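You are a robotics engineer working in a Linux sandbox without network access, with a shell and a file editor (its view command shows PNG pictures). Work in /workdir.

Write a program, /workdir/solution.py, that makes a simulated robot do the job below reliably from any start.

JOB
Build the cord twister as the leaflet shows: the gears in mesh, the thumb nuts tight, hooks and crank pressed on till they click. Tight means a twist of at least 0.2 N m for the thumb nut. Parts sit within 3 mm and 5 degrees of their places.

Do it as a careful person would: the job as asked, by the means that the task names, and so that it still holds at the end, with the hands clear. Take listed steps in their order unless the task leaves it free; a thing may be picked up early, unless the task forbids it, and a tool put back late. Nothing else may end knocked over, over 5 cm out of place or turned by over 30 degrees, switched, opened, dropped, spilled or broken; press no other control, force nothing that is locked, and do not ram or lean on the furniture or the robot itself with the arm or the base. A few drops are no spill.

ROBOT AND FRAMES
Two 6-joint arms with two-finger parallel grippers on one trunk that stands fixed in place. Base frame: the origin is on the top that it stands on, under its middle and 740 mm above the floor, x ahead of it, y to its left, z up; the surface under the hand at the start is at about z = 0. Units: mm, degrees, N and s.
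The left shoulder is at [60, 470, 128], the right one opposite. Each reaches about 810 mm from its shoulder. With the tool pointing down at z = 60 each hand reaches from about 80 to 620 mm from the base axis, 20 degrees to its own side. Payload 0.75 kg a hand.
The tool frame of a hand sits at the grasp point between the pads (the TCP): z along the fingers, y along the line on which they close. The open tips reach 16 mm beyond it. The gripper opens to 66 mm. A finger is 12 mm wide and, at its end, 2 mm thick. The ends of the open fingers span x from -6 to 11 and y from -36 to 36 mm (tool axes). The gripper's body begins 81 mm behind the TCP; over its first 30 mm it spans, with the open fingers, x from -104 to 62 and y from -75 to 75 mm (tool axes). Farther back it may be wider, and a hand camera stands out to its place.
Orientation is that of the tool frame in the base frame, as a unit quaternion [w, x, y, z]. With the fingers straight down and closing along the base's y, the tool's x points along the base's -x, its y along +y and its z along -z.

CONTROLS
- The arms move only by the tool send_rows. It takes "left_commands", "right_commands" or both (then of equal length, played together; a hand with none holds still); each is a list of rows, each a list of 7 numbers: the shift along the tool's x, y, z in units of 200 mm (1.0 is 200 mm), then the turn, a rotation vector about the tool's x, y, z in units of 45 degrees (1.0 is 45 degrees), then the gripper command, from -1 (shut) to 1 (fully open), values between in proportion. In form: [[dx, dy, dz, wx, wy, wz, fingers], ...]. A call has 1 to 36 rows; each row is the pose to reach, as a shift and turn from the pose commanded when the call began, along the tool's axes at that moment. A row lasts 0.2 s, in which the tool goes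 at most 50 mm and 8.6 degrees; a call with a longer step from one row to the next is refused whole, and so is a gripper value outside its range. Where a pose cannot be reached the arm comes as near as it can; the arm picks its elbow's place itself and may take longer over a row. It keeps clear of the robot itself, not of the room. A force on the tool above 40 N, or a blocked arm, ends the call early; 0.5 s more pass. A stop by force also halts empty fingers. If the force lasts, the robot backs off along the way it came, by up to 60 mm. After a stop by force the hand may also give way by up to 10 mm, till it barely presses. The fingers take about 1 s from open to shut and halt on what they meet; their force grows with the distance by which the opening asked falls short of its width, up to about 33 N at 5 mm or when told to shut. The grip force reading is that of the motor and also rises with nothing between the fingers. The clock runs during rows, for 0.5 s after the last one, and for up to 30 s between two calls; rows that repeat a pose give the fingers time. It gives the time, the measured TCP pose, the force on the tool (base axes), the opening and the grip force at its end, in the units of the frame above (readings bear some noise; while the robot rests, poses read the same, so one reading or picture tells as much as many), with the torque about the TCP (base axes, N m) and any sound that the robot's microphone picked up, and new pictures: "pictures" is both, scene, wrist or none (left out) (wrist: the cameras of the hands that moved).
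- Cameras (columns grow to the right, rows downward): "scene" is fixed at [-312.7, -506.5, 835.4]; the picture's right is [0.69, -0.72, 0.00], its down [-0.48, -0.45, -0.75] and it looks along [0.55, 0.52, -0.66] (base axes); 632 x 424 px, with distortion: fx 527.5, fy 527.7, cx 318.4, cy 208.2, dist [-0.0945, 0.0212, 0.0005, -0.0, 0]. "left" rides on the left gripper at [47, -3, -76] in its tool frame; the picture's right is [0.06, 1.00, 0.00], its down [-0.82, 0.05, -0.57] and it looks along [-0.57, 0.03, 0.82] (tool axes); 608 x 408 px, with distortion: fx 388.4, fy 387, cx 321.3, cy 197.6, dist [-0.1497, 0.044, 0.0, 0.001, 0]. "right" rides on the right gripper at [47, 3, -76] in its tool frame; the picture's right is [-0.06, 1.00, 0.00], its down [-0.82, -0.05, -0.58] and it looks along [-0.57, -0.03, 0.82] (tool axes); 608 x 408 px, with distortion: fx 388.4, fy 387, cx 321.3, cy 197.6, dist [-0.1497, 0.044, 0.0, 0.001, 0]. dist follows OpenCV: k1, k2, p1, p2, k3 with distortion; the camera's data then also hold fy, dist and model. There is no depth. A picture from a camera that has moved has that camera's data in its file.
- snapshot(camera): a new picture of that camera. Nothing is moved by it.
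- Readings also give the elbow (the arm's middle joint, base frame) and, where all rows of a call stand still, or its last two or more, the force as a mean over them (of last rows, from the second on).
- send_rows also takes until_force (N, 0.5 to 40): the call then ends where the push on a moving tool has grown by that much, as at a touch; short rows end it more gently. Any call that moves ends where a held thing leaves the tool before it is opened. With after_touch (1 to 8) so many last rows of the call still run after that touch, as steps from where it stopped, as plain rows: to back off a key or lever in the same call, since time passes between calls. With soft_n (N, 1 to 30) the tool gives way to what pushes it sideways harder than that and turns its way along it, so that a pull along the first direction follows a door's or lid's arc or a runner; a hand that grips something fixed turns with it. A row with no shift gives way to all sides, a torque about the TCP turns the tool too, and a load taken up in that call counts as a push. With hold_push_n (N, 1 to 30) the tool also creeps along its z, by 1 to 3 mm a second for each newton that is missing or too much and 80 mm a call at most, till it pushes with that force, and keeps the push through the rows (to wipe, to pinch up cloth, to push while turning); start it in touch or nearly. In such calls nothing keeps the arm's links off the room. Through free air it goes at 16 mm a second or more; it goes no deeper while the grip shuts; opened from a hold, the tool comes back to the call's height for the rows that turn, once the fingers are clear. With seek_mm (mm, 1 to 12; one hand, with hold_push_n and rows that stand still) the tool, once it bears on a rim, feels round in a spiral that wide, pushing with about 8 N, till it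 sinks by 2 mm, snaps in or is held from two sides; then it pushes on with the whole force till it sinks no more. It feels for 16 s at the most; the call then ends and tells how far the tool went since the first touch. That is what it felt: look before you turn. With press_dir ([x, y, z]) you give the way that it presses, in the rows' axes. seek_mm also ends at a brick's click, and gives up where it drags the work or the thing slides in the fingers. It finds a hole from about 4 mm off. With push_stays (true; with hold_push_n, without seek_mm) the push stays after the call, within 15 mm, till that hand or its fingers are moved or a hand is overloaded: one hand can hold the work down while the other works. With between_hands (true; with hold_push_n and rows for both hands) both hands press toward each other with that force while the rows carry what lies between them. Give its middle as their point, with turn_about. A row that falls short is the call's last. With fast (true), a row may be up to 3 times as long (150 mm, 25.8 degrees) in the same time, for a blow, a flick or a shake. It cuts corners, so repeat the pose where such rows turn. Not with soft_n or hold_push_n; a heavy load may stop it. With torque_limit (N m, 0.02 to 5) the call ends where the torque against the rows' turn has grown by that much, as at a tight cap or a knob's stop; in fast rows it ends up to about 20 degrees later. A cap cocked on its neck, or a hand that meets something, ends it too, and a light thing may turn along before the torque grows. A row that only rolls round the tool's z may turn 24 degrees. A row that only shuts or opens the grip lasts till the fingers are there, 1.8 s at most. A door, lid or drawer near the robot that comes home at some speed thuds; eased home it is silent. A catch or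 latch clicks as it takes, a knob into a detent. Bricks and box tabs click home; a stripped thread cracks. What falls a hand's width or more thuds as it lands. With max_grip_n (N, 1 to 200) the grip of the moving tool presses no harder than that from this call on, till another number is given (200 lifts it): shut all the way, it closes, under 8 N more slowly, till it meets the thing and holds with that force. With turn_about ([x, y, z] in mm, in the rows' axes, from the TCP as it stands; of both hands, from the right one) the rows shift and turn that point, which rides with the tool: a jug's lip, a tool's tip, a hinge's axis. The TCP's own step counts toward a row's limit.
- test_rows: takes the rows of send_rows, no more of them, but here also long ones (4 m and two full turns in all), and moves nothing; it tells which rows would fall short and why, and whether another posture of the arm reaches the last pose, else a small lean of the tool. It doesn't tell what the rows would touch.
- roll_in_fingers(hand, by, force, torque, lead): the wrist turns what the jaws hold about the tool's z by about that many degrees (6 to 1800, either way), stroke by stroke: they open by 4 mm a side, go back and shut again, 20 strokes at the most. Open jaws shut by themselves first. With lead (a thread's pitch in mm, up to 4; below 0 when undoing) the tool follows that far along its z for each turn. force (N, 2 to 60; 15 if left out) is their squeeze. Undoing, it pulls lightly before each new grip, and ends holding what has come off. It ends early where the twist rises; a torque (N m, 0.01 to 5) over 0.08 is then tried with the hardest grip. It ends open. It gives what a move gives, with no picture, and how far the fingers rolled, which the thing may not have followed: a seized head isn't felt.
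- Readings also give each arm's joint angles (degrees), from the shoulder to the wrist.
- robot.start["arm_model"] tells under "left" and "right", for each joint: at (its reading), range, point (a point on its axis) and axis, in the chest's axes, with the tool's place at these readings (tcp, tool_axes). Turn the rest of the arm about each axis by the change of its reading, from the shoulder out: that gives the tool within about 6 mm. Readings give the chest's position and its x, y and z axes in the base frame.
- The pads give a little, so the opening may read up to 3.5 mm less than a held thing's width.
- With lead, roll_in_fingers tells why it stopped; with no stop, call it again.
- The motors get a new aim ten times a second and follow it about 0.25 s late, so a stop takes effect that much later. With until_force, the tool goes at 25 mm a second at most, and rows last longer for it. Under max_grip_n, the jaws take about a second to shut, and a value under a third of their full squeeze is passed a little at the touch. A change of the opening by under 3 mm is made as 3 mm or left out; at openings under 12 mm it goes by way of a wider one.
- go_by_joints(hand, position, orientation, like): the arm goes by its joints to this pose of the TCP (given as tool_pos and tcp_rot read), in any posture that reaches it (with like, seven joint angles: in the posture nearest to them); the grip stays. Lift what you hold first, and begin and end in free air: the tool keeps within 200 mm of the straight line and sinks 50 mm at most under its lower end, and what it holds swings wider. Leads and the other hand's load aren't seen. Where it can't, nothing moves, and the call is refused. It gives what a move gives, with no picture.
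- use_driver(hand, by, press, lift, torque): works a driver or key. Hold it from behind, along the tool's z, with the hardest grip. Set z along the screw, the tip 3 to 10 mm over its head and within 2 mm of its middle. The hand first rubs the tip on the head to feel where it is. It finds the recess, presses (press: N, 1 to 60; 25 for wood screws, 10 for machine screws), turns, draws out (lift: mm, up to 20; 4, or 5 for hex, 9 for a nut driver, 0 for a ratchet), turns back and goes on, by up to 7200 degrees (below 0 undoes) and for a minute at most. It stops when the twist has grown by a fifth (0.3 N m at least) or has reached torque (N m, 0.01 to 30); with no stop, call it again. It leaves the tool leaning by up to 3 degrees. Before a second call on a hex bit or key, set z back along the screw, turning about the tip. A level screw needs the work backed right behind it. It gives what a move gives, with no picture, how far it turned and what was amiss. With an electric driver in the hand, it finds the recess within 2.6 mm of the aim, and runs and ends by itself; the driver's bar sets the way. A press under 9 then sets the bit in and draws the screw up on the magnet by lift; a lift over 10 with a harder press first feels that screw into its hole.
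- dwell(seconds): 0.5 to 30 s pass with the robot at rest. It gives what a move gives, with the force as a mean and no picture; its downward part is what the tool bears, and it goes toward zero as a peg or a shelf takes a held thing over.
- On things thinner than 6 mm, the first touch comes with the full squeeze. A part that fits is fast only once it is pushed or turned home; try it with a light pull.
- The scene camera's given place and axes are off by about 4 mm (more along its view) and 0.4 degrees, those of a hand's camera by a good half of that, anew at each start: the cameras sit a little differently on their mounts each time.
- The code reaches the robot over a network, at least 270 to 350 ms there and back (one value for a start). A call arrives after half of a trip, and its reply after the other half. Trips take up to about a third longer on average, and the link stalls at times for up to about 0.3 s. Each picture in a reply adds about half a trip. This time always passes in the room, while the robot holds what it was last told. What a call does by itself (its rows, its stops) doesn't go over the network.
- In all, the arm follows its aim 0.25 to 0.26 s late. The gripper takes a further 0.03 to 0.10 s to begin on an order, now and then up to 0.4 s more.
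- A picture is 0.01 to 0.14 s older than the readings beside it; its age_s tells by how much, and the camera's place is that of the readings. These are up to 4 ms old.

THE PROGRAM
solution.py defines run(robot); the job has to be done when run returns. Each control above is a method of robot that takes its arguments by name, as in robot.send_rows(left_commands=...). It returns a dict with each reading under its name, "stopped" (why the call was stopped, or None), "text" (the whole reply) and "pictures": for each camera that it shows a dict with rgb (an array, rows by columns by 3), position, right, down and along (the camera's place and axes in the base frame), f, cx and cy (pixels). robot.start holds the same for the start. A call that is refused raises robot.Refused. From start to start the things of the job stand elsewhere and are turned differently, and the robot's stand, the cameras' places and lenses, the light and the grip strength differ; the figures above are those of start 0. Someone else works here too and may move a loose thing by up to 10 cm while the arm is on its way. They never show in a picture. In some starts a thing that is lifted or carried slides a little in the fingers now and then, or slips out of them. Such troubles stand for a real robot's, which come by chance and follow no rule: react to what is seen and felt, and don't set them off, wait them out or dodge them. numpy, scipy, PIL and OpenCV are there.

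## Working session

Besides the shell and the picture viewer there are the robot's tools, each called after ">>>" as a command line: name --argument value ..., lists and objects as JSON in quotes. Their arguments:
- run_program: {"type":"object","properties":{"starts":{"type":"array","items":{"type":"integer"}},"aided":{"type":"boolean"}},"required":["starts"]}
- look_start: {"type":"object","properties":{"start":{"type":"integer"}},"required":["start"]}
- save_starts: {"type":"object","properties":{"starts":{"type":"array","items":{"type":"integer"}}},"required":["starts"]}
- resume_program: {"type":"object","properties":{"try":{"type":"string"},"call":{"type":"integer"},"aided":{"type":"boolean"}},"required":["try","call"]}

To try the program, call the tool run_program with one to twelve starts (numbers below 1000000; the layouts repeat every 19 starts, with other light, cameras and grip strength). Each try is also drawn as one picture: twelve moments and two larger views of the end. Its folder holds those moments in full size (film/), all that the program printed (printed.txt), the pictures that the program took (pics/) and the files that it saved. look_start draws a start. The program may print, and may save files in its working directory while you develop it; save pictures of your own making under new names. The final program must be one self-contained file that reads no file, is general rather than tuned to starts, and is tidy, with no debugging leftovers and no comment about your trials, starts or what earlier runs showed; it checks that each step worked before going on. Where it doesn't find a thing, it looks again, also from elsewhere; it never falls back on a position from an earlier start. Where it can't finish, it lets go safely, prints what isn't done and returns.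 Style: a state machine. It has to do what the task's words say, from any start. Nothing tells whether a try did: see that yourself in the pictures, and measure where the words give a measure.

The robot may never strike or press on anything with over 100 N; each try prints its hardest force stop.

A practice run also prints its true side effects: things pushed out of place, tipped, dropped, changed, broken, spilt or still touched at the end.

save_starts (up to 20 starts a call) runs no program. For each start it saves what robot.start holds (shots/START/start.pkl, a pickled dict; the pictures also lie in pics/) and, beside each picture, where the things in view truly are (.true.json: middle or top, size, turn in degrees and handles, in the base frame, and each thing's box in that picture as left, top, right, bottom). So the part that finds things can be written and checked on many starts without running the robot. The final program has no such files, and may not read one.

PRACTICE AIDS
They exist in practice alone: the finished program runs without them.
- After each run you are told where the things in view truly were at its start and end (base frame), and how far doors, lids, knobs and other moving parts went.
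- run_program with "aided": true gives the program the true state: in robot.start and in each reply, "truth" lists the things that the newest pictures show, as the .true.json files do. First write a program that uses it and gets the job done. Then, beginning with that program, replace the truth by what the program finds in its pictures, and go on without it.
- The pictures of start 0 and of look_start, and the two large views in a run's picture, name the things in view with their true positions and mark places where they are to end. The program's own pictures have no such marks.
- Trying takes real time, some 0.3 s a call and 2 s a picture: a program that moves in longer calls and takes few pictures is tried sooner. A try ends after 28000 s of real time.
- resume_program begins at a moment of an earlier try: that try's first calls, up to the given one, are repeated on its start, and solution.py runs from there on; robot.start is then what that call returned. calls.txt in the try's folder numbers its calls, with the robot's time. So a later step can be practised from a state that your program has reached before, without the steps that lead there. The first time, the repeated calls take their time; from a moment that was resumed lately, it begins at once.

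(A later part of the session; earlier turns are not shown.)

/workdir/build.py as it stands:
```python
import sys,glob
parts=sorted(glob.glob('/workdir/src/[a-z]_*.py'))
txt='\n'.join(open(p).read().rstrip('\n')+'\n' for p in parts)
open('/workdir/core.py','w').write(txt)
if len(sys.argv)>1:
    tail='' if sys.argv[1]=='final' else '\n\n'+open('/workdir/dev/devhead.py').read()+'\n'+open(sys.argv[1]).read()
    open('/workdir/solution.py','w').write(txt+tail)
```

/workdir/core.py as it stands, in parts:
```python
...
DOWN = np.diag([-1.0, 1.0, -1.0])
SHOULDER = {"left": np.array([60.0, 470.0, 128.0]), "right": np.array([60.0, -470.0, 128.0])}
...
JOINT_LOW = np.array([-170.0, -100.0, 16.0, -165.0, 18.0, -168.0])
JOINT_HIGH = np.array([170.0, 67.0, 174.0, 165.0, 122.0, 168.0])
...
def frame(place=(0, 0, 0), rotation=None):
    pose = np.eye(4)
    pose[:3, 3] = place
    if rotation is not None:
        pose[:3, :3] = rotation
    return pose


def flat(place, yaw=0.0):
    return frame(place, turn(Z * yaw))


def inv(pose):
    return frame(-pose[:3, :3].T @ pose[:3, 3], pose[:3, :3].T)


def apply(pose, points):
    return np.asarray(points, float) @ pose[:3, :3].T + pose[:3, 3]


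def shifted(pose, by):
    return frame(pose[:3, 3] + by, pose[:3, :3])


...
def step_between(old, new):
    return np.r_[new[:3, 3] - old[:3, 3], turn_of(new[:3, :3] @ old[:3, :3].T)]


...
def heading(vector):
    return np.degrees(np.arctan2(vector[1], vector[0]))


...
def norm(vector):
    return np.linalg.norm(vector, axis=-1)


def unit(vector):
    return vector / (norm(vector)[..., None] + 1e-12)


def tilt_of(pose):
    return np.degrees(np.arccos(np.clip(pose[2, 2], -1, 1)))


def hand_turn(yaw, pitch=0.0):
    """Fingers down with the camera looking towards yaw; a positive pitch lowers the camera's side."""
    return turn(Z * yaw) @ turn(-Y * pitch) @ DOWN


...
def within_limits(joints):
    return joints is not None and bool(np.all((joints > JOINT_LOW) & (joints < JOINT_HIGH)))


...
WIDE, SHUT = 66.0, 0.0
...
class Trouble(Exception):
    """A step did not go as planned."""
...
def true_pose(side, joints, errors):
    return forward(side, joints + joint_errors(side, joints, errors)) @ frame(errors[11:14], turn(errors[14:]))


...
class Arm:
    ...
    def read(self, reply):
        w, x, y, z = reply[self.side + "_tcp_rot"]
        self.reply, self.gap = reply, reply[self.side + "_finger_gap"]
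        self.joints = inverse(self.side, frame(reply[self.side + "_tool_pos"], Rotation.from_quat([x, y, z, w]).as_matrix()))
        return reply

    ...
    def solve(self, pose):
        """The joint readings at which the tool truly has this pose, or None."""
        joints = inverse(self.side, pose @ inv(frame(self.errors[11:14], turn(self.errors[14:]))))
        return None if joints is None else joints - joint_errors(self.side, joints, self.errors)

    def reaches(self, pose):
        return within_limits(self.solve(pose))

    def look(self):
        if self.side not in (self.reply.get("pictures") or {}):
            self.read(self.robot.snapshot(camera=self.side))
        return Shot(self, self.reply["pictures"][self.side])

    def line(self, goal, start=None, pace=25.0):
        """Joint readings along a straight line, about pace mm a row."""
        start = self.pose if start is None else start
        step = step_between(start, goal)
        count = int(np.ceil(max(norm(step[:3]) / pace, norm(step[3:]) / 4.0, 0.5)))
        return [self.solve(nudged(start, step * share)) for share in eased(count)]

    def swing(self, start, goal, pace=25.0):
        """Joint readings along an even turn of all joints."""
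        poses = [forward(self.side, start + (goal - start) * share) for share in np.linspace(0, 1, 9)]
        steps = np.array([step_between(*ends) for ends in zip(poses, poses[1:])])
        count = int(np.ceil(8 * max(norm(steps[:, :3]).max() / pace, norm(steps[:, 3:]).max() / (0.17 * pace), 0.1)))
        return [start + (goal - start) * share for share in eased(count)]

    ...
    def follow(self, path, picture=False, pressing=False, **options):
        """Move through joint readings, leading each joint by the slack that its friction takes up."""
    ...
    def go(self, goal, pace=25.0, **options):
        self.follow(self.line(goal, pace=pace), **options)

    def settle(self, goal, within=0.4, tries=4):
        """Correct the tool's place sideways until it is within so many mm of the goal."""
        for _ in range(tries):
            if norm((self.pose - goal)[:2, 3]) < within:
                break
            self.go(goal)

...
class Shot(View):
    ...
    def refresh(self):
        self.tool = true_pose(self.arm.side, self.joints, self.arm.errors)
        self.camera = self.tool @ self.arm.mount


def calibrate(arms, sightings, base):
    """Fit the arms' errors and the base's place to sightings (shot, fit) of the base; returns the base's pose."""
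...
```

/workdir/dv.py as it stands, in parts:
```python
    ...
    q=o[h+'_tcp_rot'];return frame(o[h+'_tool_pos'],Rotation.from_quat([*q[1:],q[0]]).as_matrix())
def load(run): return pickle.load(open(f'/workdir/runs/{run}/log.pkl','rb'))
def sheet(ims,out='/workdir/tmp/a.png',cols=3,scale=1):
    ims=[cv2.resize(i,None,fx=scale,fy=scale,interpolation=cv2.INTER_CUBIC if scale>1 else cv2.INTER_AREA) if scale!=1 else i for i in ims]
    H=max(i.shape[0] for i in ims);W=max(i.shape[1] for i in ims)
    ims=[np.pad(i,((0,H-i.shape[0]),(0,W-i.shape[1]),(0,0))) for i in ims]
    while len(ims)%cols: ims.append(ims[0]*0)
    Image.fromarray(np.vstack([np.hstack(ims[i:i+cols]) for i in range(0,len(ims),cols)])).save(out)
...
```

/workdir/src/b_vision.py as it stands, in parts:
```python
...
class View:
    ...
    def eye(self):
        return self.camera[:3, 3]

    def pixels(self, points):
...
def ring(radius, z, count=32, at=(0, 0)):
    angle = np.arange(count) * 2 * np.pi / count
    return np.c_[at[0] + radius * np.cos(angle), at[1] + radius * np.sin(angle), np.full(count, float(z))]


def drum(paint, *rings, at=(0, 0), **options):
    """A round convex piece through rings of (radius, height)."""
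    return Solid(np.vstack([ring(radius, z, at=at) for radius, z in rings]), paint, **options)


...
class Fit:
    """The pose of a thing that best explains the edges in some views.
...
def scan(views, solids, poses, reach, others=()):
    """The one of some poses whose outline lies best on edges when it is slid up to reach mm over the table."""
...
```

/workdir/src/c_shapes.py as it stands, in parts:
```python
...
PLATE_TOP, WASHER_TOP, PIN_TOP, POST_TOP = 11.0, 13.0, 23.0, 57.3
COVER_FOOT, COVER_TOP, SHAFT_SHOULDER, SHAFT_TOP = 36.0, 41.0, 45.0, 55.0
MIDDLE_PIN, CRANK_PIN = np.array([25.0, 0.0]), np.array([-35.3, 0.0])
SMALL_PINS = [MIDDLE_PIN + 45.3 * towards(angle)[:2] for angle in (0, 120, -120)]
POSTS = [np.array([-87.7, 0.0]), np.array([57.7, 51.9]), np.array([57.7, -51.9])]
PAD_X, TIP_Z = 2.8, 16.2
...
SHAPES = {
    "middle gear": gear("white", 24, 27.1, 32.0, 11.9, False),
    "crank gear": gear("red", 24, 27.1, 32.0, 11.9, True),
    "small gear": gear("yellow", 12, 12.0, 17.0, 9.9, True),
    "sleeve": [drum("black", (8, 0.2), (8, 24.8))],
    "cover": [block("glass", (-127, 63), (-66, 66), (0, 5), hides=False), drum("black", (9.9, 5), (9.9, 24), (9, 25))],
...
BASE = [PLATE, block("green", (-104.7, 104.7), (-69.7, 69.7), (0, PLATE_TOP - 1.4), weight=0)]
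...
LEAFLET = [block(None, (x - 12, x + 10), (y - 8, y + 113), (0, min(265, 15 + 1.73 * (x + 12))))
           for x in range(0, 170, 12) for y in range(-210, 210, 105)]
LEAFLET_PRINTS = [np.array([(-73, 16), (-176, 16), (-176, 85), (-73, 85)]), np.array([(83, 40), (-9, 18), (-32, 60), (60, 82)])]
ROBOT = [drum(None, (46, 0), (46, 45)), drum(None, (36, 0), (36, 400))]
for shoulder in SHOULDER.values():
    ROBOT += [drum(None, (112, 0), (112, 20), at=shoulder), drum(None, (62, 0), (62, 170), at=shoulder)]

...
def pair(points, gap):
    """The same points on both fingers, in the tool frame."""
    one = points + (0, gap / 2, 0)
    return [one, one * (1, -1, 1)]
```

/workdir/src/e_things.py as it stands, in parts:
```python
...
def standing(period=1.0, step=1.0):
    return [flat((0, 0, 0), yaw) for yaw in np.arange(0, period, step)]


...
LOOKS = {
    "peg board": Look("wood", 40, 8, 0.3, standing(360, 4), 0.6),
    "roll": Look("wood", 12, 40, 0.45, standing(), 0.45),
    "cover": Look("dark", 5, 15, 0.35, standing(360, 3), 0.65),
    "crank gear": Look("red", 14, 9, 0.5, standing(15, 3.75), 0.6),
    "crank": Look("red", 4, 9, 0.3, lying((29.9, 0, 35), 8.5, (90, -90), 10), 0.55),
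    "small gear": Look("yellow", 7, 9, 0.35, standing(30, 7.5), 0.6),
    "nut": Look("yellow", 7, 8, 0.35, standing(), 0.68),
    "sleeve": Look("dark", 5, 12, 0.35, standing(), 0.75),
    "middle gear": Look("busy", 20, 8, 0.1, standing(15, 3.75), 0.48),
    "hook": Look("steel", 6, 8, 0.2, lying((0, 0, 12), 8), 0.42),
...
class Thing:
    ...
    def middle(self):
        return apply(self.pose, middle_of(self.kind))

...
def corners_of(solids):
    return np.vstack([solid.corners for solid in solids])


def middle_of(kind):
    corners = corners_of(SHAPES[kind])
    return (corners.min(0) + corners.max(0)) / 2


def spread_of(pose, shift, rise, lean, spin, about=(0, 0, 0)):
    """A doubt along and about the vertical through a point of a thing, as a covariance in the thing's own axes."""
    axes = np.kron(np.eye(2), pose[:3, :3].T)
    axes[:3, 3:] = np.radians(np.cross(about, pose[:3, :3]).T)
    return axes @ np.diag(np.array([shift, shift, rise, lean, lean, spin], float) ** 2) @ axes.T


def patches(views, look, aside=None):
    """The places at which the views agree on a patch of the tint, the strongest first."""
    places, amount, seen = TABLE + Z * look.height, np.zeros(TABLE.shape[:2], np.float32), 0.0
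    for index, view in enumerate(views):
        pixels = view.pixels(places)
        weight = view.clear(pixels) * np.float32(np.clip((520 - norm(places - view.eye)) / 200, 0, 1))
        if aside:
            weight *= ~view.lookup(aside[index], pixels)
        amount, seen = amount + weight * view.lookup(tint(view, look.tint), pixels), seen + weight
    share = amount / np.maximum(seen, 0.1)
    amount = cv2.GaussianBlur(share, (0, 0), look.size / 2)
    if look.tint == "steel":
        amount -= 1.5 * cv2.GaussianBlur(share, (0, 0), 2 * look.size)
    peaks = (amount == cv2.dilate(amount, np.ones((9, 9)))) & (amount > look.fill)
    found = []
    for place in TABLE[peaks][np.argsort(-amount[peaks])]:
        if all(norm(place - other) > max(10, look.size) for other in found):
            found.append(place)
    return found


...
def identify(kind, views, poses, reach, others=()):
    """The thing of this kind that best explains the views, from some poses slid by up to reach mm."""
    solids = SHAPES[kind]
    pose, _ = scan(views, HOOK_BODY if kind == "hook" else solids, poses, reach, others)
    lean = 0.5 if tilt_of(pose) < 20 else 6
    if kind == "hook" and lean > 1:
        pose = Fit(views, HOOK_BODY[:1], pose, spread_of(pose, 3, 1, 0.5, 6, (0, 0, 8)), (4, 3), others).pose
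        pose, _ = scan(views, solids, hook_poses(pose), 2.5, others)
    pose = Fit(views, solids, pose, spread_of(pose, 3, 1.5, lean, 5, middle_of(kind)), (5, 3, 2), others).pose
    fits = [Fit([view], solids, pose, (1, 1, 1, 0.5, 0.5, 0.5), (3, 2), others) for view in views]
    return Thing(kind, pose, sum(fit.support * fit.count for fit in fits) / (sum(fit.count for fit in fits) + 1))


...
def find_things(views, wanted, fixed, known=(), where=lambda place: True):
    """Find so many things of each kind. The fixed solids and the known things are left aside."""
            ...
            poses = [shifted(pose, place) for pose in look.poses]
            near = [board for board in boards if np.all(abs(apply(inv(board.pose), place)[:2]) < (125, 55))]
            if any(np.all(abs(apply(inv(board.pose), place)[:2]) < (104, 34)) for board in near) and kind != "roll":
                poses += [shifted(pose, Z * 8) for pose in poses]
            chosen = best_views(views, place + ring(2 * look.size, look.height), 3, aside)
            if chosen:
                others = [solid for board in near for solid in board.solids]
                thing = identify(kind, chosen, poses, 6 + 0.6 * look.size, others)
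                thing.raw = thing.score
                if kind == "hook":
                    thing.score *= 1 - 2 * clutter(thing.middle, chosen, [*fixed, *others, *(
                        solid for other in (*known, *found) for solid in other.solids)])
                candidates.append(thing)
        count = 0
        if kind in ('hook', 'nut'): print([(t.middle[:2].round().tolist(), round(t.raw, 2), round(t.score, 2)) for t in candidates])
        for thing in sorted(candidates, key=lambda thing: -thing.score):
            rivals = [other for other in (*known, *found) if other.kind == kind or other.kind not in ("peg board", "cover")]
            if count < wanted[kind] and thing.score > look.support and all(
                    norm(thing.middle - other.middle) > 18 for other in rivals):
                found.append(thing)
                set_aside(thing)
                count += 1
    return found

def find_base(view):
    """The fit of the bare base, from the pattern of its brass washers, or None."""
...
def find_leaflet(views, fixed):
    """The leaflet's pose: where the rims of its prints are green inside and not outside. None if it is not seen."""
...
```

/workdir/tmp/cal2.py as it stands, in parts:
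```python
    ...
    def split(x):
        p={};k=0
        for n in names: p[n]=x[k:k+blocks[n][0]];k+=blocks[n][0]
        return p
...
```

```bash
cd /workdir && python3 - <<'E'
s=open('src/e_things.py').read()
s=s.replace("        if kind in ('hook', 'nut'): print([(t.middle[:2].round().tolist(), round(t.raw, 2), round(t.score, 2)) for t in candidates])\n","").replace("                thing.raw = thing.score\n","")
old=s[s.index("def spread_of("):s.index("def patches(")]
new='''def spread_of(pose, doubts, about=(0, 0, 0)):
    """Doubts along and about outer axes through a point of a thing, as a covariance in the thing's own axes."""
    axes = np.kron(np.eye(2), pose[:3, :3].T)
    axes[:3, 3:] = np.radians(np.cross(about, pose[:3, :3]).T)
    return axes @ np.diag(np.array(doubts, float) ** 2) @ axes.T


'''
s=s.replace(old,new).replace("spread_of(pose, 3, 1, 0.5, 6, (0, 0, 8))","spread_of(pose, (3, 3, 1, 0.5, 0.5, 6), (0, 0, 8))").replace("spread_of(pose, 3, 1.5, lean, 5, middle_of(kind))","spread_of(pose, (3, 3, 1.5, lean, lean, 5), middle_of(kind))")
s=s.replace('standing(), 0.68)','standing(), 0.6)')
open('src/e_things.py','w').write(s)
s=open('src/c_shapes.py').read()
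s=s.replace("ROBOT = [drum(None, (46, 0), (46, 45))","ROBOT = [drum(None, (52, 0), (52, 50))").replace("(112, 0), (112, 20)","(116, 0), (116, 22)")
open('src/c_shapes.py','w').write(s)
E
cat > src/f_plan.py <<'E'

# ---------------------------------------------------------------------------
# Room for the hand: grips and ways that keep clear of everything known
# ---------------------------------------------------------------------------

HOME = {"left": np.array([270.0, 330.0, 0.0]), "right": np.array([270.0, -300.0, 0.0])}
PARKED = {"left": frame((260, 450, 200), DOWN), "right": frame((270, -420, 220), DOWN)}
FINGER_POINTS = np.array([(x, y, TIP_Z - up) for up in (0, 3, 6, 10, 15, 21, 28, 37, 47, 58)
                          for x in np.linspace(-1.9 - 0.245 * up, 8.1 + 0.21 * up, 4) for y in (0, 1.8 + 0.4 * up)])
BODY_POINTS = np.array([(x, y, -81) for x in np.linspace(-104, 62, 11) for y in np.linspace(-75, 75, 9)]
                       + [(x, y, z) for x in (-104, -20, 62) for y in (-75, 0, 75) for z in (-111,)]
                       + [(x, y, -60) for x in (-26, 26) for y in (-62, -30, 30, 62)]
                       + [point for z in (-160, -230) for point in ring(58, z, 8)])


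class Room:
    """A map of heights over the table, widened by a little and by more."""

    CORNER, SIZE = np.array([-250, -800]), (1100, 1700)

    def __init__(self, solids):
        heights = np.zeros(self.SIZE, np.float32)
        for solid in sorted(solids, key=lambda solid: solid.corners[:, 2].max()):
            polygon = cv2.convexHull(np.int32(np.round((solid.corners[:, :2] - self.CORNER)[:, ::-1])))
            cv2.fillConvexPoly(heights, polygon, float(solid.corners[:, 2].max()))
        self.tight = cv2.dilate(heights, np.ones((3, 3)))
        self.loose = cv2.dilate(heights, np.ones((13, 13)))

    def above(self, points, heights):
        cells = np.clip(np.round(points[:, :2] - self.CORNER).astype(int), 0, np.array(self.SIZE) - 1)
        return (points[:, 2] - heights[cells[:, 0], cells[:, 1]]).min()

    def clearance(self, pose, opening, loosely=False, load=()):
        """How far the hand, and the points of a load, are above what stands under them."""
        fingers = apply(pose, np.vstack([*pair(FINGER_POINTS, opening), *load]))
        return min(self.above(fingers, self.loose if loosely else self.tight),
                   self.above(apply(pose, BODY_POINTS), self.loose) - 4)


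def strain(arm, pose):
    """How awkward a pose is for an arm: 0 well inside its joints' ranges, None outside."""
    joints = arm.solve(pose)
    if not within_limits(joints):
        return None
    spare = np.minimum(joints - JOINT_LOW, JOINT_HIGH - joints)
    return np.maximum(0, 1 - spare / (20, 10, 25, 40, 20, 25)).sum()


def raised(arm, pose, height):
    """The pose lifted to a height, drawn towards the arm's home as far as it takes to be reached."""
    lifted = shifted(pose, Z * max(0, height - pose[2, 3]))
    inwards = unit((HOME[arm.side] - pose[:3, 3]) * (1, 1, 0))
    return next((shifted(lifted, inwards * way) for way in range(0, 160, 10)
                 if arm.reaches(shifted(lifted, inwards * way))), lifted)


def route(arm, goal, room, load=(), pace=30.0):
    """Joint readings of a way up, across and down to a goal."""
    start, best, best_gap = arm.pose, None, -np.inf
    if norm((goal - start)[:2, 3]) < 25 and norm(step_between(start, goal)[3:]) < 8:
        return arm.line(goal, pace=pace)
    for height, detour in itertools.product((125, 175, 230), ((0, 0), (0.6, 0), (0, 0.6), (0.6, 0.6), (1, 1))):
        ends = [raised(arm, start, height), raised(arm, goal, height)]
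        vias = [shifted(end, (HOME[arm.side] - end[:3, 3]) * (share, share, 0)) for end, share in zip(ends, detour) if share]
        stops = [arm.solve(pose) for pose in (ends[0], *vias, ends[1])]
        if any(joints is None for joints in stops):
            continue
        across = [joints for legs in zip(stops, stops[1:]) for joints in arm.swing(*legs, pace)]
        poses = [true_pose(arm.side, joints, arm.errors) for joints in across]
        gaps = [min(room.clearance(pose, arm.opening, True, load), pose[2, 3] - 70) for pose in poses]
        gap = min(gaps) - min(12, gaps[0], gaps[-1])
        if gap > best_gap:
            best, best_gap = arm.line(ends[0], start, pace) + across + arm.line(goal, ends[1], pace), gap
        if gap > -1:
            break
    if best is None or best_gap < -12:
        raise Trouble("no clear way for the arm")
    return best


# Where a part is held: its width there, the height in it that the fingertips stay above when it stands, and the
# point of it that is taken when it lies.
Hold = collections.namedtuple("Hold", "width floor point")
HOLDS = {
    "middle gear": Hold(24, 10.0, (0, 0, 16)), "crank gear": Hold(24, 10.0, (0, 0, 16)),
    "small gear": Hold(20, 10.0, (0, 0, 16)), "sleeve": Hold(16, 12.0, (0, 0, 16)), "cover": Hold(20, 7.0, (0, 0, 12)),
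    "nut": Hold(26, 4.0, (0, 0, 8)), "hook": Hold(16, 3.0, (0, 0, 8.5)), "crank": Hold(16, 25.0, (29.9, 0, 35)),
}
TIPS = np.array([(-1.9, 0, TIP_Z), (8.1, 0, TIP_Z)])


def pad_of(kind):
    return np.array([0.0 if kind == "nut" else PAD_X, 0, 12.5])


def grip_on(thing, yaw, pitch, rise=0.0):
    """The tool pose that holds a thing. The yaw of a lying one counts from its bore's direction."""
    hold, pad = HOLDS[thing.kind], pad_of(thing.kind)
    if thing.upright:
        rotation = hand_turn(yaw, pitch)
        dip = -((TIPS - pad) @ rotation.T)[:, 2].min()
        point = apply(thing.pose, (*hold.point[:2], hold.floor + dip))
    else:
        rotation = hand_turn(heading(thing.pose[:, 2]) + yaw, pitch)
        point = apply(thing.pose, hold.point)
    return frame(point + Z * rise - rotation @ pad, rotation)


def grip_choices(thing):
    """Ways to take a thing, as (cost, yaw, pitch, rise)."""
    if thing.upright:
        return [(abs(pitch) / 12, yaw, pitch, 0.0) for pitch in (0, 15, -15, 30, -30) for yaw in range(0, 360, 15)]
    return [(abs(pitch) / 25 + rise / 2, yaw, pitch, rise) for yaw in (0, 180) for pitch in (0, 20, -20, 35, -35)
            for rise in (0, 2.5, 5)] + [(3 + abs(pitch - 50) / 10, 180, pitch, 0.0) for pitch in (50, 46, 54)]


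def fitness(arm, pose, room, width, lift=45):
    """The cost of having the open hand at a pose and the opening to use there, or None if it cannot be there."""
    cost = strain(arm, pose)
    if cost is None or not arm.reaches(shifted(pose, Z * lift)):
        return None
    for penalty, opening, loosely in ((0, width + 14, True), (1, width + 14, False), (2, width + 7, False)):
        if room.clearance(pose, opening, loosely) > 0.4:
            return cost + penalty, opening
    return None
E
cat > src/g_job.py <<'E'

# ---------------------------------------------------------------------------
# The job, as a state machine
# ---------------------------------------------------------------------------

# A step of the leaflet: the part, its place on the base, the height at which its bore meets the pin, and its seat.
Step = collections.namedtuple("Step", "kind place entry seat")
STEPS = ([Step("middle gear", MIDDLE_PIN, PIN_TOP, WASHER_TOP), Step("crank gear", CRANK_PIN, PIN_TOP, WASHER_TOP)]
         + [Step("small gear", pin, PIN_TOP, WASHER_TOP) for pin in SMALL_PINS]
         + [Step("sleeve", post, POST_TOP, PLATE_TOP) for post in POSTS]
         + [Step("cover", MIDDLE_PIN, POST_TOP, COVER_FOOT)]
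         + [Step("nut", post, POST_TOP, COVER_TOP) for post in POSTS]
         + [Step("hook", pin, SHAFT_TOP, SHAFT_SHOULDER) for pin in SMALL_PINS]
         + [Step("crank", CRANK_PIN, SHAFT_TOP, SHAFT_SHOULDER)])
TEETH = {"middle gear": 24, "crank gear": 24, "small gear": 12}

# Where the hands look from (x, y, yaw), and how they view the base (distance, yaw, angle from the vertical).
LOOKOUTS = {"left": [(300, 560, 0), (300, 380, 0), (300, 200, 0), (300, 40, 0), (330, 60, -170), (330, 200, -170),
                     (330, 380, -170), (340, 540, 165), (230, 300, 90), (400, 380, 90), (400, 500, -90),
                     (400, 230, -90), (200, 350, -90)],
            "right": [(300, -230, 0), (300, -60, 0), (330, -60, 170), (330, -230, 170), (170, -280, 90), (420, -280, 90)]}
BASE_VIEWS = {"left": [(400, -50, 45), (260, -40, 30), (240, -50, 60), (260, 40, 30), (250, 90, 20), (260, -10, 10),
                       (260, -120, 10), (240, -170, 25), (300, -90, 40)],
              "right": [(300, 70, 40), (400, 60, 45), (450, 90, 50), (380, 30, 40), (280, 70, 55), (380, 110, 50)]}


def viewpoint(target, distance, yaw, slant):
    """The tool pose from which the hand's camera looks at a target."""
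    rotation = hand_turn(yaw, slant - 35)
    return frame(np.asarray(target, float) - rotation @ (distance * np.array([-0.57, 0, 0.82]) + (47, 0, -76)), rotation)


class Job:
    def __init__(self, robot):
        self.robot = robot
        self.left, self.right = Arm(robot, "left"), Arm(robot, "right")
        self.arm = self.left
        self.base = self.leaflet = self.part = self.in_hand = None
        self.shots, self.things, self.built = [], [], []

    # What is known of the table

    @property
    def step(self):
        return STEPS[len(self.built)]

    def fixed(self):
        solids = list(ROBOT)
        if self.base is not None:
            solids += [solid.moved(self.base) for solid in BASE + self.mounted()]
        for y in (-100, 150, 400) if self.leaflet is None else (None,):
            solids += [solid.moved(flat((485, y, 0)) if y else self.leaflet) for solid in LEAFLET]
        return solids

    def mounted(self):
        """The solids of the parts that are built in, in the base's frame."""
        return [solid for thing in self.built for solid in thing.solids]

    def room(self):
        return Room(self.fixed() + [solid for thing in self.things if thing is not self.part for solid in thing.solids])

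    def load(self):
        return [] if self.in_hand is None else [apply(self.in_hand, corners_of(SHAPES[self.part.kind]))]

    # Moves

    def use(self, arm):
        """Make this the working arm, with the other one out of its way."""
        for other in (self.left, self.right):
            if other is not arm and norm((other.pose - PARKED[other.side])[:3, 3]) > 30:
                other.follow(route(other, PARKED[other.side], self.room()))
        self.arm = arm

    def travel(self, goal, picture=False):
        pace = 35.0 if self.in_hand is None else 22.0
        self.arm.follow(route(self.arm, goal, self.room(), self.load(), pace), picture)

    def view_from(self, poses):
        """Take a picture from each of the poses that the working arm can get to."""
        room, shots = self.room(), []
        for pose in poses:
            if self.arm.reaches(pose) and pose[2, 3] > 90 and room.clearance(pose, WIDE, True) > 15:
                self.arm.opening = WIDE
                self.travel(pose, picture=True)
                shots.append(self.arm.look())
        return shots

    def descend(self, goal, heights=(10, 5.5, 2.5, 0)):
        """Come down to a pose in short moves, each of which takes out what the last one left."""
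        for height in heights:
            self.arm.go(shifted(goal, Z * height), pace=12)
        self.arm.settle(shifted(goal, Z * heights[-1]))

    # States: each returns the next one

    def survey(self):
        sightings = []
        for arm in (self.left, self.right):
            self.use(arm)
            self.shots += self.view_from(frame((x, y, 190), hand_turn(yaw)) for x, y, yaw in LOOKOUTS[arm.side])
            if self.base is None:
                fits = [fit for fit in map(find_base, self.shots) if fit]
                if not fits:
                    raise Trouble("the base is not to be seen")
                self.base = max(fits, key=lambda fit: fit.count).pose
                self.base = flat(self.base[:3, 3] * (1, 1, 0), heading(self.base[:, 0]))
            self.shots += self.view_from(viewpoint(self.base[:3, 3] + Z * 10, *view) for view in BASE_VIEWS[arm.side])
        for shot in self.shots:
            fit = find_base(shot)
            if fit and norm((fit.pose - self.base)[:3, 3]) < 60:
                sightings.append((shot, inv(shot.tool) @ fit.pose, fit.evidence))
        self.base = calibrate([self.left, self.right], sightings, self.base)
        for shot in self.shots:
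            shot.refresh()
        self.leaflet = find_leaflet(self.shots, [solid.moved(self.base) for solid in BASE])
        wanted = collections.Counter([step.kind for step in STEPS] + ["peg board", "roll"])
        self.things = find_things(self.shots, wanted, self.fixed())
        return self.choose

    def choose(self):
        if len(self.built) == len(STEPS):
            return None
        parts = [thing for thing in self.things if thing.kind == self.step.kind]
        if not parts:
            raise Trouble(f"no {self.step.kind} is to be seen")
        self.part = min(parts, key=lambda thing: norm(thing.middle - HOME["left"]))
        return self.plan

    def seats(self):
        """The poses that the part of this step may have on the base, in the base's frame."""
        step = self.step
        yaws = np.arange(0, 360, 15.0)
        if step.kind == "cover":
            yaws = [0.0]
        elif step.kind in TEETH and self.built:
            contact, pitch = heading(step.place - MIDDLE_PIN), 360 / TEETH[step.kind]
            lead = (heading(self.built[0].pose[:, 0]) - contact) / 15
            yaws = contact + 180 + pitch * (0.5 - lead + np.arange(TEETH[step.kind]))
        return [flat((*step.place, step.seat), yaw) for yaw in yaws]

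    def placing(self, in_hand, room):
        """The cost, the seat and the opening of the best way to build the part in from this hold, or None."""
        ways = []
        for seat in self.seats():
            tool = self.base @ seat @ inv(in_hand)
            fit = tilt_of(tool) > 134 and fitness(self.left, tool, room, HOLDS[self.part.kind].width, 60)
            if fit:
                ways.append((fit[0] + abs(self.left.solve(tool)[5]) / 400, seat, fit[1]))
        return min(ways, key=lambda way: way[0], default=None)

    def grips(self, arm, thing, room):
        """The ways in which an arm can take a thing, as (cost, choice, opening), the best first."""
        ways = []
        for cost, *choice in grip_choices(thing):
            tool = grip_on(thing, *choice)
            fit = fitness(arm, tool, room, HOLDS[thing.kind].width)
            if fit:
                ways.append((cost + fit[0] + abs(arm.solve(tool)[5]) / 400, choice, fit[1]))
        return sorted(ways, key=lambda way: way[0])

    def final_grip(self, thing, room):
        """The best grip of the left hand on a thing from which it can be built in, or None."""
        for cost, choice, opening in self.grips(self.left, thing, room):
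            in_hand = inv(grip_on(thing, *choice)) @ thing.pose
            if thing.kind in ("nut", "cover") and choice[1] or thing.kind == "cover" and abs(in_hand[1, 0]) < 0.98:
                continue
            if self.placing(in_hand, room):
                return cost, choice, opening
        return None

    def plan(self):
        room = self.room()
        grip = self.final_grip(self.part, room)
        if grip:
            self.choice, self.opening, self.goal = grip[1], grip[2], None
            self.use(self.left)
            return self.locate
        spots = [np.array([x, y, 0.0]) for x in range(110, 400, 25) for y in range(-80, 480, 25)]
        spots.sort(key=lambda spot: norm(spot - (240, 330, 0)))
        ways = [(arm, self.grips(arm, self.part, room)[:12]) for arm in (self.left, self.right)]
        rest = self.part.pose.copy()
        rest[:3, 3] -= self.part.middle * (1, 1, 0) + Z * corners_of(self.part.solids)[:, 2].min()
        outline = apply(rest, np.vstack([corners_of(SHAPES[self.part.kind])]))
        for final, spot in itertools.product((True, False), spots):
            for yaw in range(0, 360, 30):
                moved = Thing(self.part.kind, flat(spot, yaw) @ rest)
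                if not room.free(moved):
                    continue
                for arm, grips in ways:
                    for _, choice, opening in grips:
                        tool = moved.pose @ inv(self.part.pose) @ grip_on(self.part, *choice)
                        if (final or arm is self.right) and fitness(arm, tool, room, HOLDS[moved.kind].width):
                            if self.final_grip(moved, room) if final else self.grips(self.left, moved, room):
                                self.choice, self.opening, self.goal = choice, opening, moved.pose
                                self.use(arm)
                                return self.locate
                            break
        raise Trouble(f"the {self.part.kind} cannot be taken")

    def relook(self, shots, reach):
        others = [solid for thing in self.things if thing is not self.part and norm(thing.middle - self.part.middle) < 150
                  for solid in thing.solids]
        kind, pose = self.part.kind, self.part.pose
        about = frame(self.part.middle)
        turns = np.arange(0, 360 / TEETH[kind], 90 / TEETH[kind]) if kind in TEETH else (0,) if self.part.upright else (-12, -6, 0, 6, 12)
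        thing = identify(kind, shots, [about @ flat((0, 0, 0), angle) @ inv(about) @ pose for angle in turns], reach, others)
        self.note("relook", shots, thing)
        if thing.score < LOOKS[kind].support:
            raise Trouble(f"the {kind} is not where it was")
        self.part.pose = thing.pose

    def locate(self):
        arm = self.arm
        arm.opening = WIDE
        self.travel(shifted(grip_on(self.part, *self.choice), Z * 55), picture=True)
        self.shots = [arm.look()]
        self.relook(self.shots, 10)
        return self.grasp

    def grasp(self):
        arm, part = self.arm, self.part
        arm.opening = self.opening
        arm.go(shifted(grip_on(part, *self.choice), Z * 36))
        arm.go(shifted(grip_on(part, *self.choice), Z * 12), picture=True)
        self.relook([*self.shots, arm.look()], 3)
        self.descend(grip_on(part, *self.choice), (5, 0))
        tool = arm.pose
        arm.grip(SHUT)
        self.note("gripped", arm.gap)
        if not -4.5 < arm.gap - HOLDS[part.kind].width < 2:
            raise Trouble(f"the {part.kind} is not in the fingers")
        self.in_hand = inv(tool) @ part.pose
        self.in_hand[1, 3] -= apply(self.in_hand, HOLDS[part.kind].point)[1]
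        arm.go(shifted(tool, Z * 40), pace=12, picture=True)
        self.measure_hold(arm.look())
        return self.carry if self.goal is None else self.put_down

    def measure_hold(self, shot):
        kind = self.part.kind
        spread = spread_of(self.in_hand, (1, 0.4, 1, 1, 3, 2), apply(inv(self.in_hand), pad_of(kind)))
        fit = Fit([shot], SHAPES[kind], shot.tool @ self.in_hand, spread, (8, 5, 3, 2))
        self.note("hold", shot, fit, self.in_hand)
        if fit.support > 0.4:
            self.in_hand = inv(shot.tool) @ fit.pose

    def measure_base(self, shot, spread=(1, 1, 0.7, 0.15, 0.15, 0.4)):
        held = [] if self.in_hand is None else [solid.moved(shot.tool @ self.in_hand) for solid in SHAPES[self.part.kind]]
        others = held + [solid.moved(self.base) for solid in self.mounted()]
        fit = Fit([shot], BASE, self.base, spread, (6, 3, 2), others)
        self.note("base", shot, fit, others)
        return fit.pose if fit.support > 0.5 and fit.count > 30 else self.base

    def put_down(self):
        arm, part = self.arm, self.part
        self.travel(shifted(self.goal @ inv(self.in_hand), Z * 30), picture=True)
        self.measure_hold(arm.look())
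        tool = self.goal @ inv(self.in_hand)
        arm.go(shifted(tool, Z * 4), pace=10)
        arm.go(shifted(tool, -Z * 0.7), pace=4)
        part.pose = shifted(self.goal, (arm.pose - tool)[:3, 3] * (1, 1, 0))
        self.let_go(self.opening)
        return self.plan

    def let_go(self, opening):
        self.arm.grip(opening)
        self.in_hand = None
        self.arm.go(shifted(self.arm.pose, Z * 45), pace=15)

    def carry(self):
        arm, step = self.arm, self.step
        way = self.placing(self.in_hand, self.room())
        if not way:
            raise Trouble(f"the {step.kind} cannot be set in from this hold")
        _, self.seat, self.opening = way
        self.travel(self.tool_at(self.base, step.entry + 22), picture=True)
        self.measure_hold(arm.look())
        self.local_base = self.measure_base(arm.look())
        return self.insert

    def tool_at(self, base, height):
        """The tool pose that has the part over its seat at this height."""
        return base @ shifted(self.seat, Z * (height - self.step.seat)) @ inv(self.in_hand)

    def part_place(self):
        return (inv(self.local_base) @ self.arm.pose @ self.in_hand)[:3, 3] - (*self.step.place, 0)

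    def insert(self):
        arm, step = self.arm, self.step
        self.descend(self.tool_at(self.local_base, step.entry + 1.5))
        self.note("over", self.part_place())
        for height in (step.entry - 4, step.seat + 3, step.seat - 1):
            arm.go(self.tool_at(self.local_base, height), pace=6)
            self.note("down", height, self.part_place())
        self.let_go(self.opening)
        return self.check

    def check(self):
        step = self.step
        self.arm.opening = WIDE
        shot = self.view_from([viewpoint(self.base[:3, 3] + Z * 10, 230, heading(self.base[:3, 3] - SHOULDER["left"]), 25)])[0]
        self.things.remove(self.part)
        self.built.append(Thing(step.kind, self.seat))
        base = self.measure_base(shot, (3, 3, 0.7, 0.15, 0.15, 2))
        self.base = flat(base[:3, 3] * (1, 1, 0), heading(base[:, 0]))
        for thing in self.built:
            if thing.kind in TEETH or thing is self.built[-1]:
                others = [solid.moved(base) for other in self.built if other is not thing for solid in other.solids]
                turns = np.arange(0, 360 / TEETH[thing.kind], 90 / TEETH[thing.kind]) if thing.kind in TEETH else (0,)
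                pose, _ = scan([shot], SHAPES[thing.kind], [base @ thing.pose @ flat((0, 0, 0), angle) for angle in turns], 0.8, others)
                fit = Fit([shot], SHAPES[thing.kind], pose, (0.4, 0.4, 3, 1, 1, 4), (4, 3, 2), others)
                self.note("built", shot, fit, thing, base)
                thing.pose = flat(thing.pose[:3, 3], heading((inv(base) @ fit.pose)[:, 0]))
        self.part = None
        return self.choose

    def note(self, *words):
        pass
E
python3 - <<'E'
s=open('/workdir/src/f_plan.py').read()
s=s.replace('''    def clearance(self''','''    def free(self, thing, margin=14):
        """Whether there is bare table under and round a thing."""
        corners = corners_of(thing.solids)[:, :2] - self.CORNER
        low, high = np.int32(corners.min(0) - margin), np.int32(corners.max(0) + margin)
        mask = np.zeros(high - low, np.uint8)
        polygon = cv2.convexHull(np.int32(corners - low)[:, ::-1].copy())
        cv2.fillConvexPoly(mask, polygon, 1)
        cv2.polylines(mask, [polygon], True, 1, 2 * margin)
        return not self.tight[low[0]:high[0], low[1]:high[1]][mask > 0].any()

    def clearance(self''')
open('/workdir/src/f_plan.py','w').write(s)
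E
cat > dev/devhead.py <<'E'
import pickle as _pickle, time as _time, traceback as _tb, copy as _copy
np.set_printoptions(suppress=True, linewidth=200, precision=2)


class Rec:
    def __init__(s, r):
        s.r = r; s.start = r.start; s.log = [dict(name='start', args={}, o=r.start)]; s.Refused = r.Refused

    def __getattr__(s, n):
        def f(**k):
            o = getattr(s.r, n)(**k); s.log.append(dict(name=n, args=k, o=o)); return o
        return f

    def save(s):
        log = []
        for e in s.log:
            o = dict(e['o'])
            if o.get('pictures'): o['pictures'] = {k: dict(p, rgb=cv2.imencode('.png', p['rgb'])[1]) for k, p in o['pictures'].items()}
            log.append(dict(e, o=o))
        _pickle.dump(log, open('log.pkl', 'wb'))


def _overlay(v, solids, pose, others=(), crop=None, scale=1, text=''):
    im = np.clip(v.image, 0, 255).astype(np.uint8)
    if scale != 1: im = cv2.resize(im, None, fx=scale, fy=scale, interpolation=cv2.INTER_CUBIC)
    P = outline(v, solids, pose, others)[0]
    for u in v.pixels(apply(pose, P)): cv2.circle(im, tuple(int(x) for x in ((u + 0.5) * scale - 0.5) * 16), 8, (0, 255, 255), -1, cv2.LINE_AA, 4)
    im = im[::-1, ::-1].copy(); cv2.putText(im, str(text), (3, 14), 0, 0.45, (255, 0, 255), 1)
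    return im


class Dev(Job):
    out = None; count = 0; quiet = False
    def say(s, *w):
        t = ' '.join(str(x) for x in w); n = len(s.robot.log) - 1
        Dev.out.write('%d %s\n' % (n + s.offset, t)); Dev.out.flush()

    def pic(s, im):
        Dev.count += 1
        cv2.imwrite('n%03d.jpg' % Dev.count, im[..., ::-1], [1, 88]); return 'n%03d' % Dev.count

    def note(s, what, *w):
        if what == 'relook':
            shots, t = w; d = step_between(s.part.pose, t.pose)
            s.say(' relook', t.kind, '%.2f' % t.score, t.middle, 'moved', t.middle - s.part.middle, 'tilt %.1f' % tilt_of(t.pose), s.pic(_overlay(shots[-1], SHAPES[t.kind], t.pose, text='relook %.2f' % t.score)))
        elif what == 'hold':
            shot, f, old = w; new = inv(shot.tool) @ f.pose; c = frame(apply(inv(old), pad_of(s.part.kind)))
            s.say(' hold %.2f n%d' % (f.support, f.count), step_between(old @ c, new @ c), 'sd', np.sqrt(np.diag(f.doubt)), 'gap', s.arm.gap, s.pic(_overlay(shot, SHAPES[s.part.kind], f.pose, text='hold %.2f' % f.support)))
        elif what == 'base':
            shot, f, others = w
            s.say(' base %.2f n%d' % (f.support, f.count), f.step, s.pic(_overlay(shot, BASE, f.pose, others, text='base %.2f' % f.support)))
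        elif what == 'built':
            shot, f, t, base = w
            s.say(' built', t.kind, '%.2f n%d' % (f.support, f.count), step_between(t.pose, inv(base) @ f.pose))
        else:
            s.say(' ' + what, *w)

    def dump(s, name):
        d = dict(s.__dict__); d.pop('robot'); d['shots'] = []
        arms = {}
        for k in ('left', 'right'):
            a = dict(d.pop(k).__dict__); a.pop('robot'); a.pop('reply'); arms[k] = a
        d['arm'] = s.arm.side
        enc = lambda t: None if t is None else dict(t.__dict__)
        d['part'] = s.things.index(s.part) if s.part in s.things else None
        d['things'] = [enc(t) for t in s.things]; d['built'] = [enc(t) for t in s.built]
        d = {k: v for k, v in d.items() if not callable(v)}
        _pickle.dump((d, arms, name), open('state_%d.pkl' % (len(s.robot.log) - 1 + s.offset), 'wb'))

    @classmethod
    def load_state(cls, robot, path):
        d, arms, name = _pickle.load(open(path, 'rb')); s = cls.__new__(cls); s.__dict__.update(d); s.robot = robot
        for k in arms:
            a = Arm.__new__(Arm); a.__dict__.update(arms[k]); a.robot = robot; a.read(dict(robot.start, pictures={})); setattr(s, k, a)
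        def dec(x):
            t = Thing.__new__(Thing); t.__dict__.update(x); return t
        s.arm = getattr(s, d['arm']); s.things = [dec(x) for x in d['things']]; s.built = [dec(x) for x in d['built']]
        s.part = None if d['part'] is None else s.things[d['part']]
        s.offset = int(path.split('_')[-1].split('.')[0])
        return s, getattr(s, name)


def drive(robot, resume=None, stop=lambda job, state: False, then=None):
    robot = Rec(robot); Dev.out = open('notes.txt', 'w')
    try:
        if resume: job, state = Dev.load_state(robot, resume)
        else:
            job = Dev(robot); job.offset = 0; state = job.survey
        while state and not stop(job, state.__name__):
            job.dump(state.__name__); t0 = _time.process_time()
            job.say(state.__name__.upper(), job.arm.side, job.part.kind if job.part else '', 't=%.0f' % robot.log[-1]['o'].get('time', 0))
            name = state.__name__; state = state()
            if name == 'survey': job.say(' things', [(t.kind, t.middle.round().tolist(), round(float(t.score), 2)) for t in job.things], job.left.errors, job.right.errors)
            if name == 'plan': job.say(' choice', job.arm.side, job.choice, job.opening, None if job.goal is None else job.goal[:3, 3], 'cpu %.1f' % (_time.process_time() - t0))
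        if state: job.dump(state.__name__)
        if then: then(job)
        print('built', len(job.built), 'calls', len(robot.log))
    except Exception:
        print(_tb.format_exc()[-600:]); Dev.out.write(_tb.format_exc())
    finally:
        robot.save(); Dev.out.close()
E
cat > dev/e2.py <<'E'
def run(robot):
    drive(robot, stop=lambda job, state: len(job.built) == 8)
E
python3 - <<'E'
s=open('/workdir/dv.py').read()
s=s.replace("def load(run): return pickle.load(open(f'/workdir/runs/{run}/log.pkl','rb'))","""def load(run):
    L=pickle.load(open(f'/workdir/runs/{run}/log.pkl','rb'))
    for e in L:
        for p in (e['o'].get('pictures') or {}).values():
            if p['rgb'].ndim<3: p['rgb']=cv2.imdecode(p['rgb'],1)
    return L""")
open('/workdir/dv.py','w').write(s)
E
python3 build.py dev/e2.py; python3 -c "import solution"
```

```text
(no output)
```

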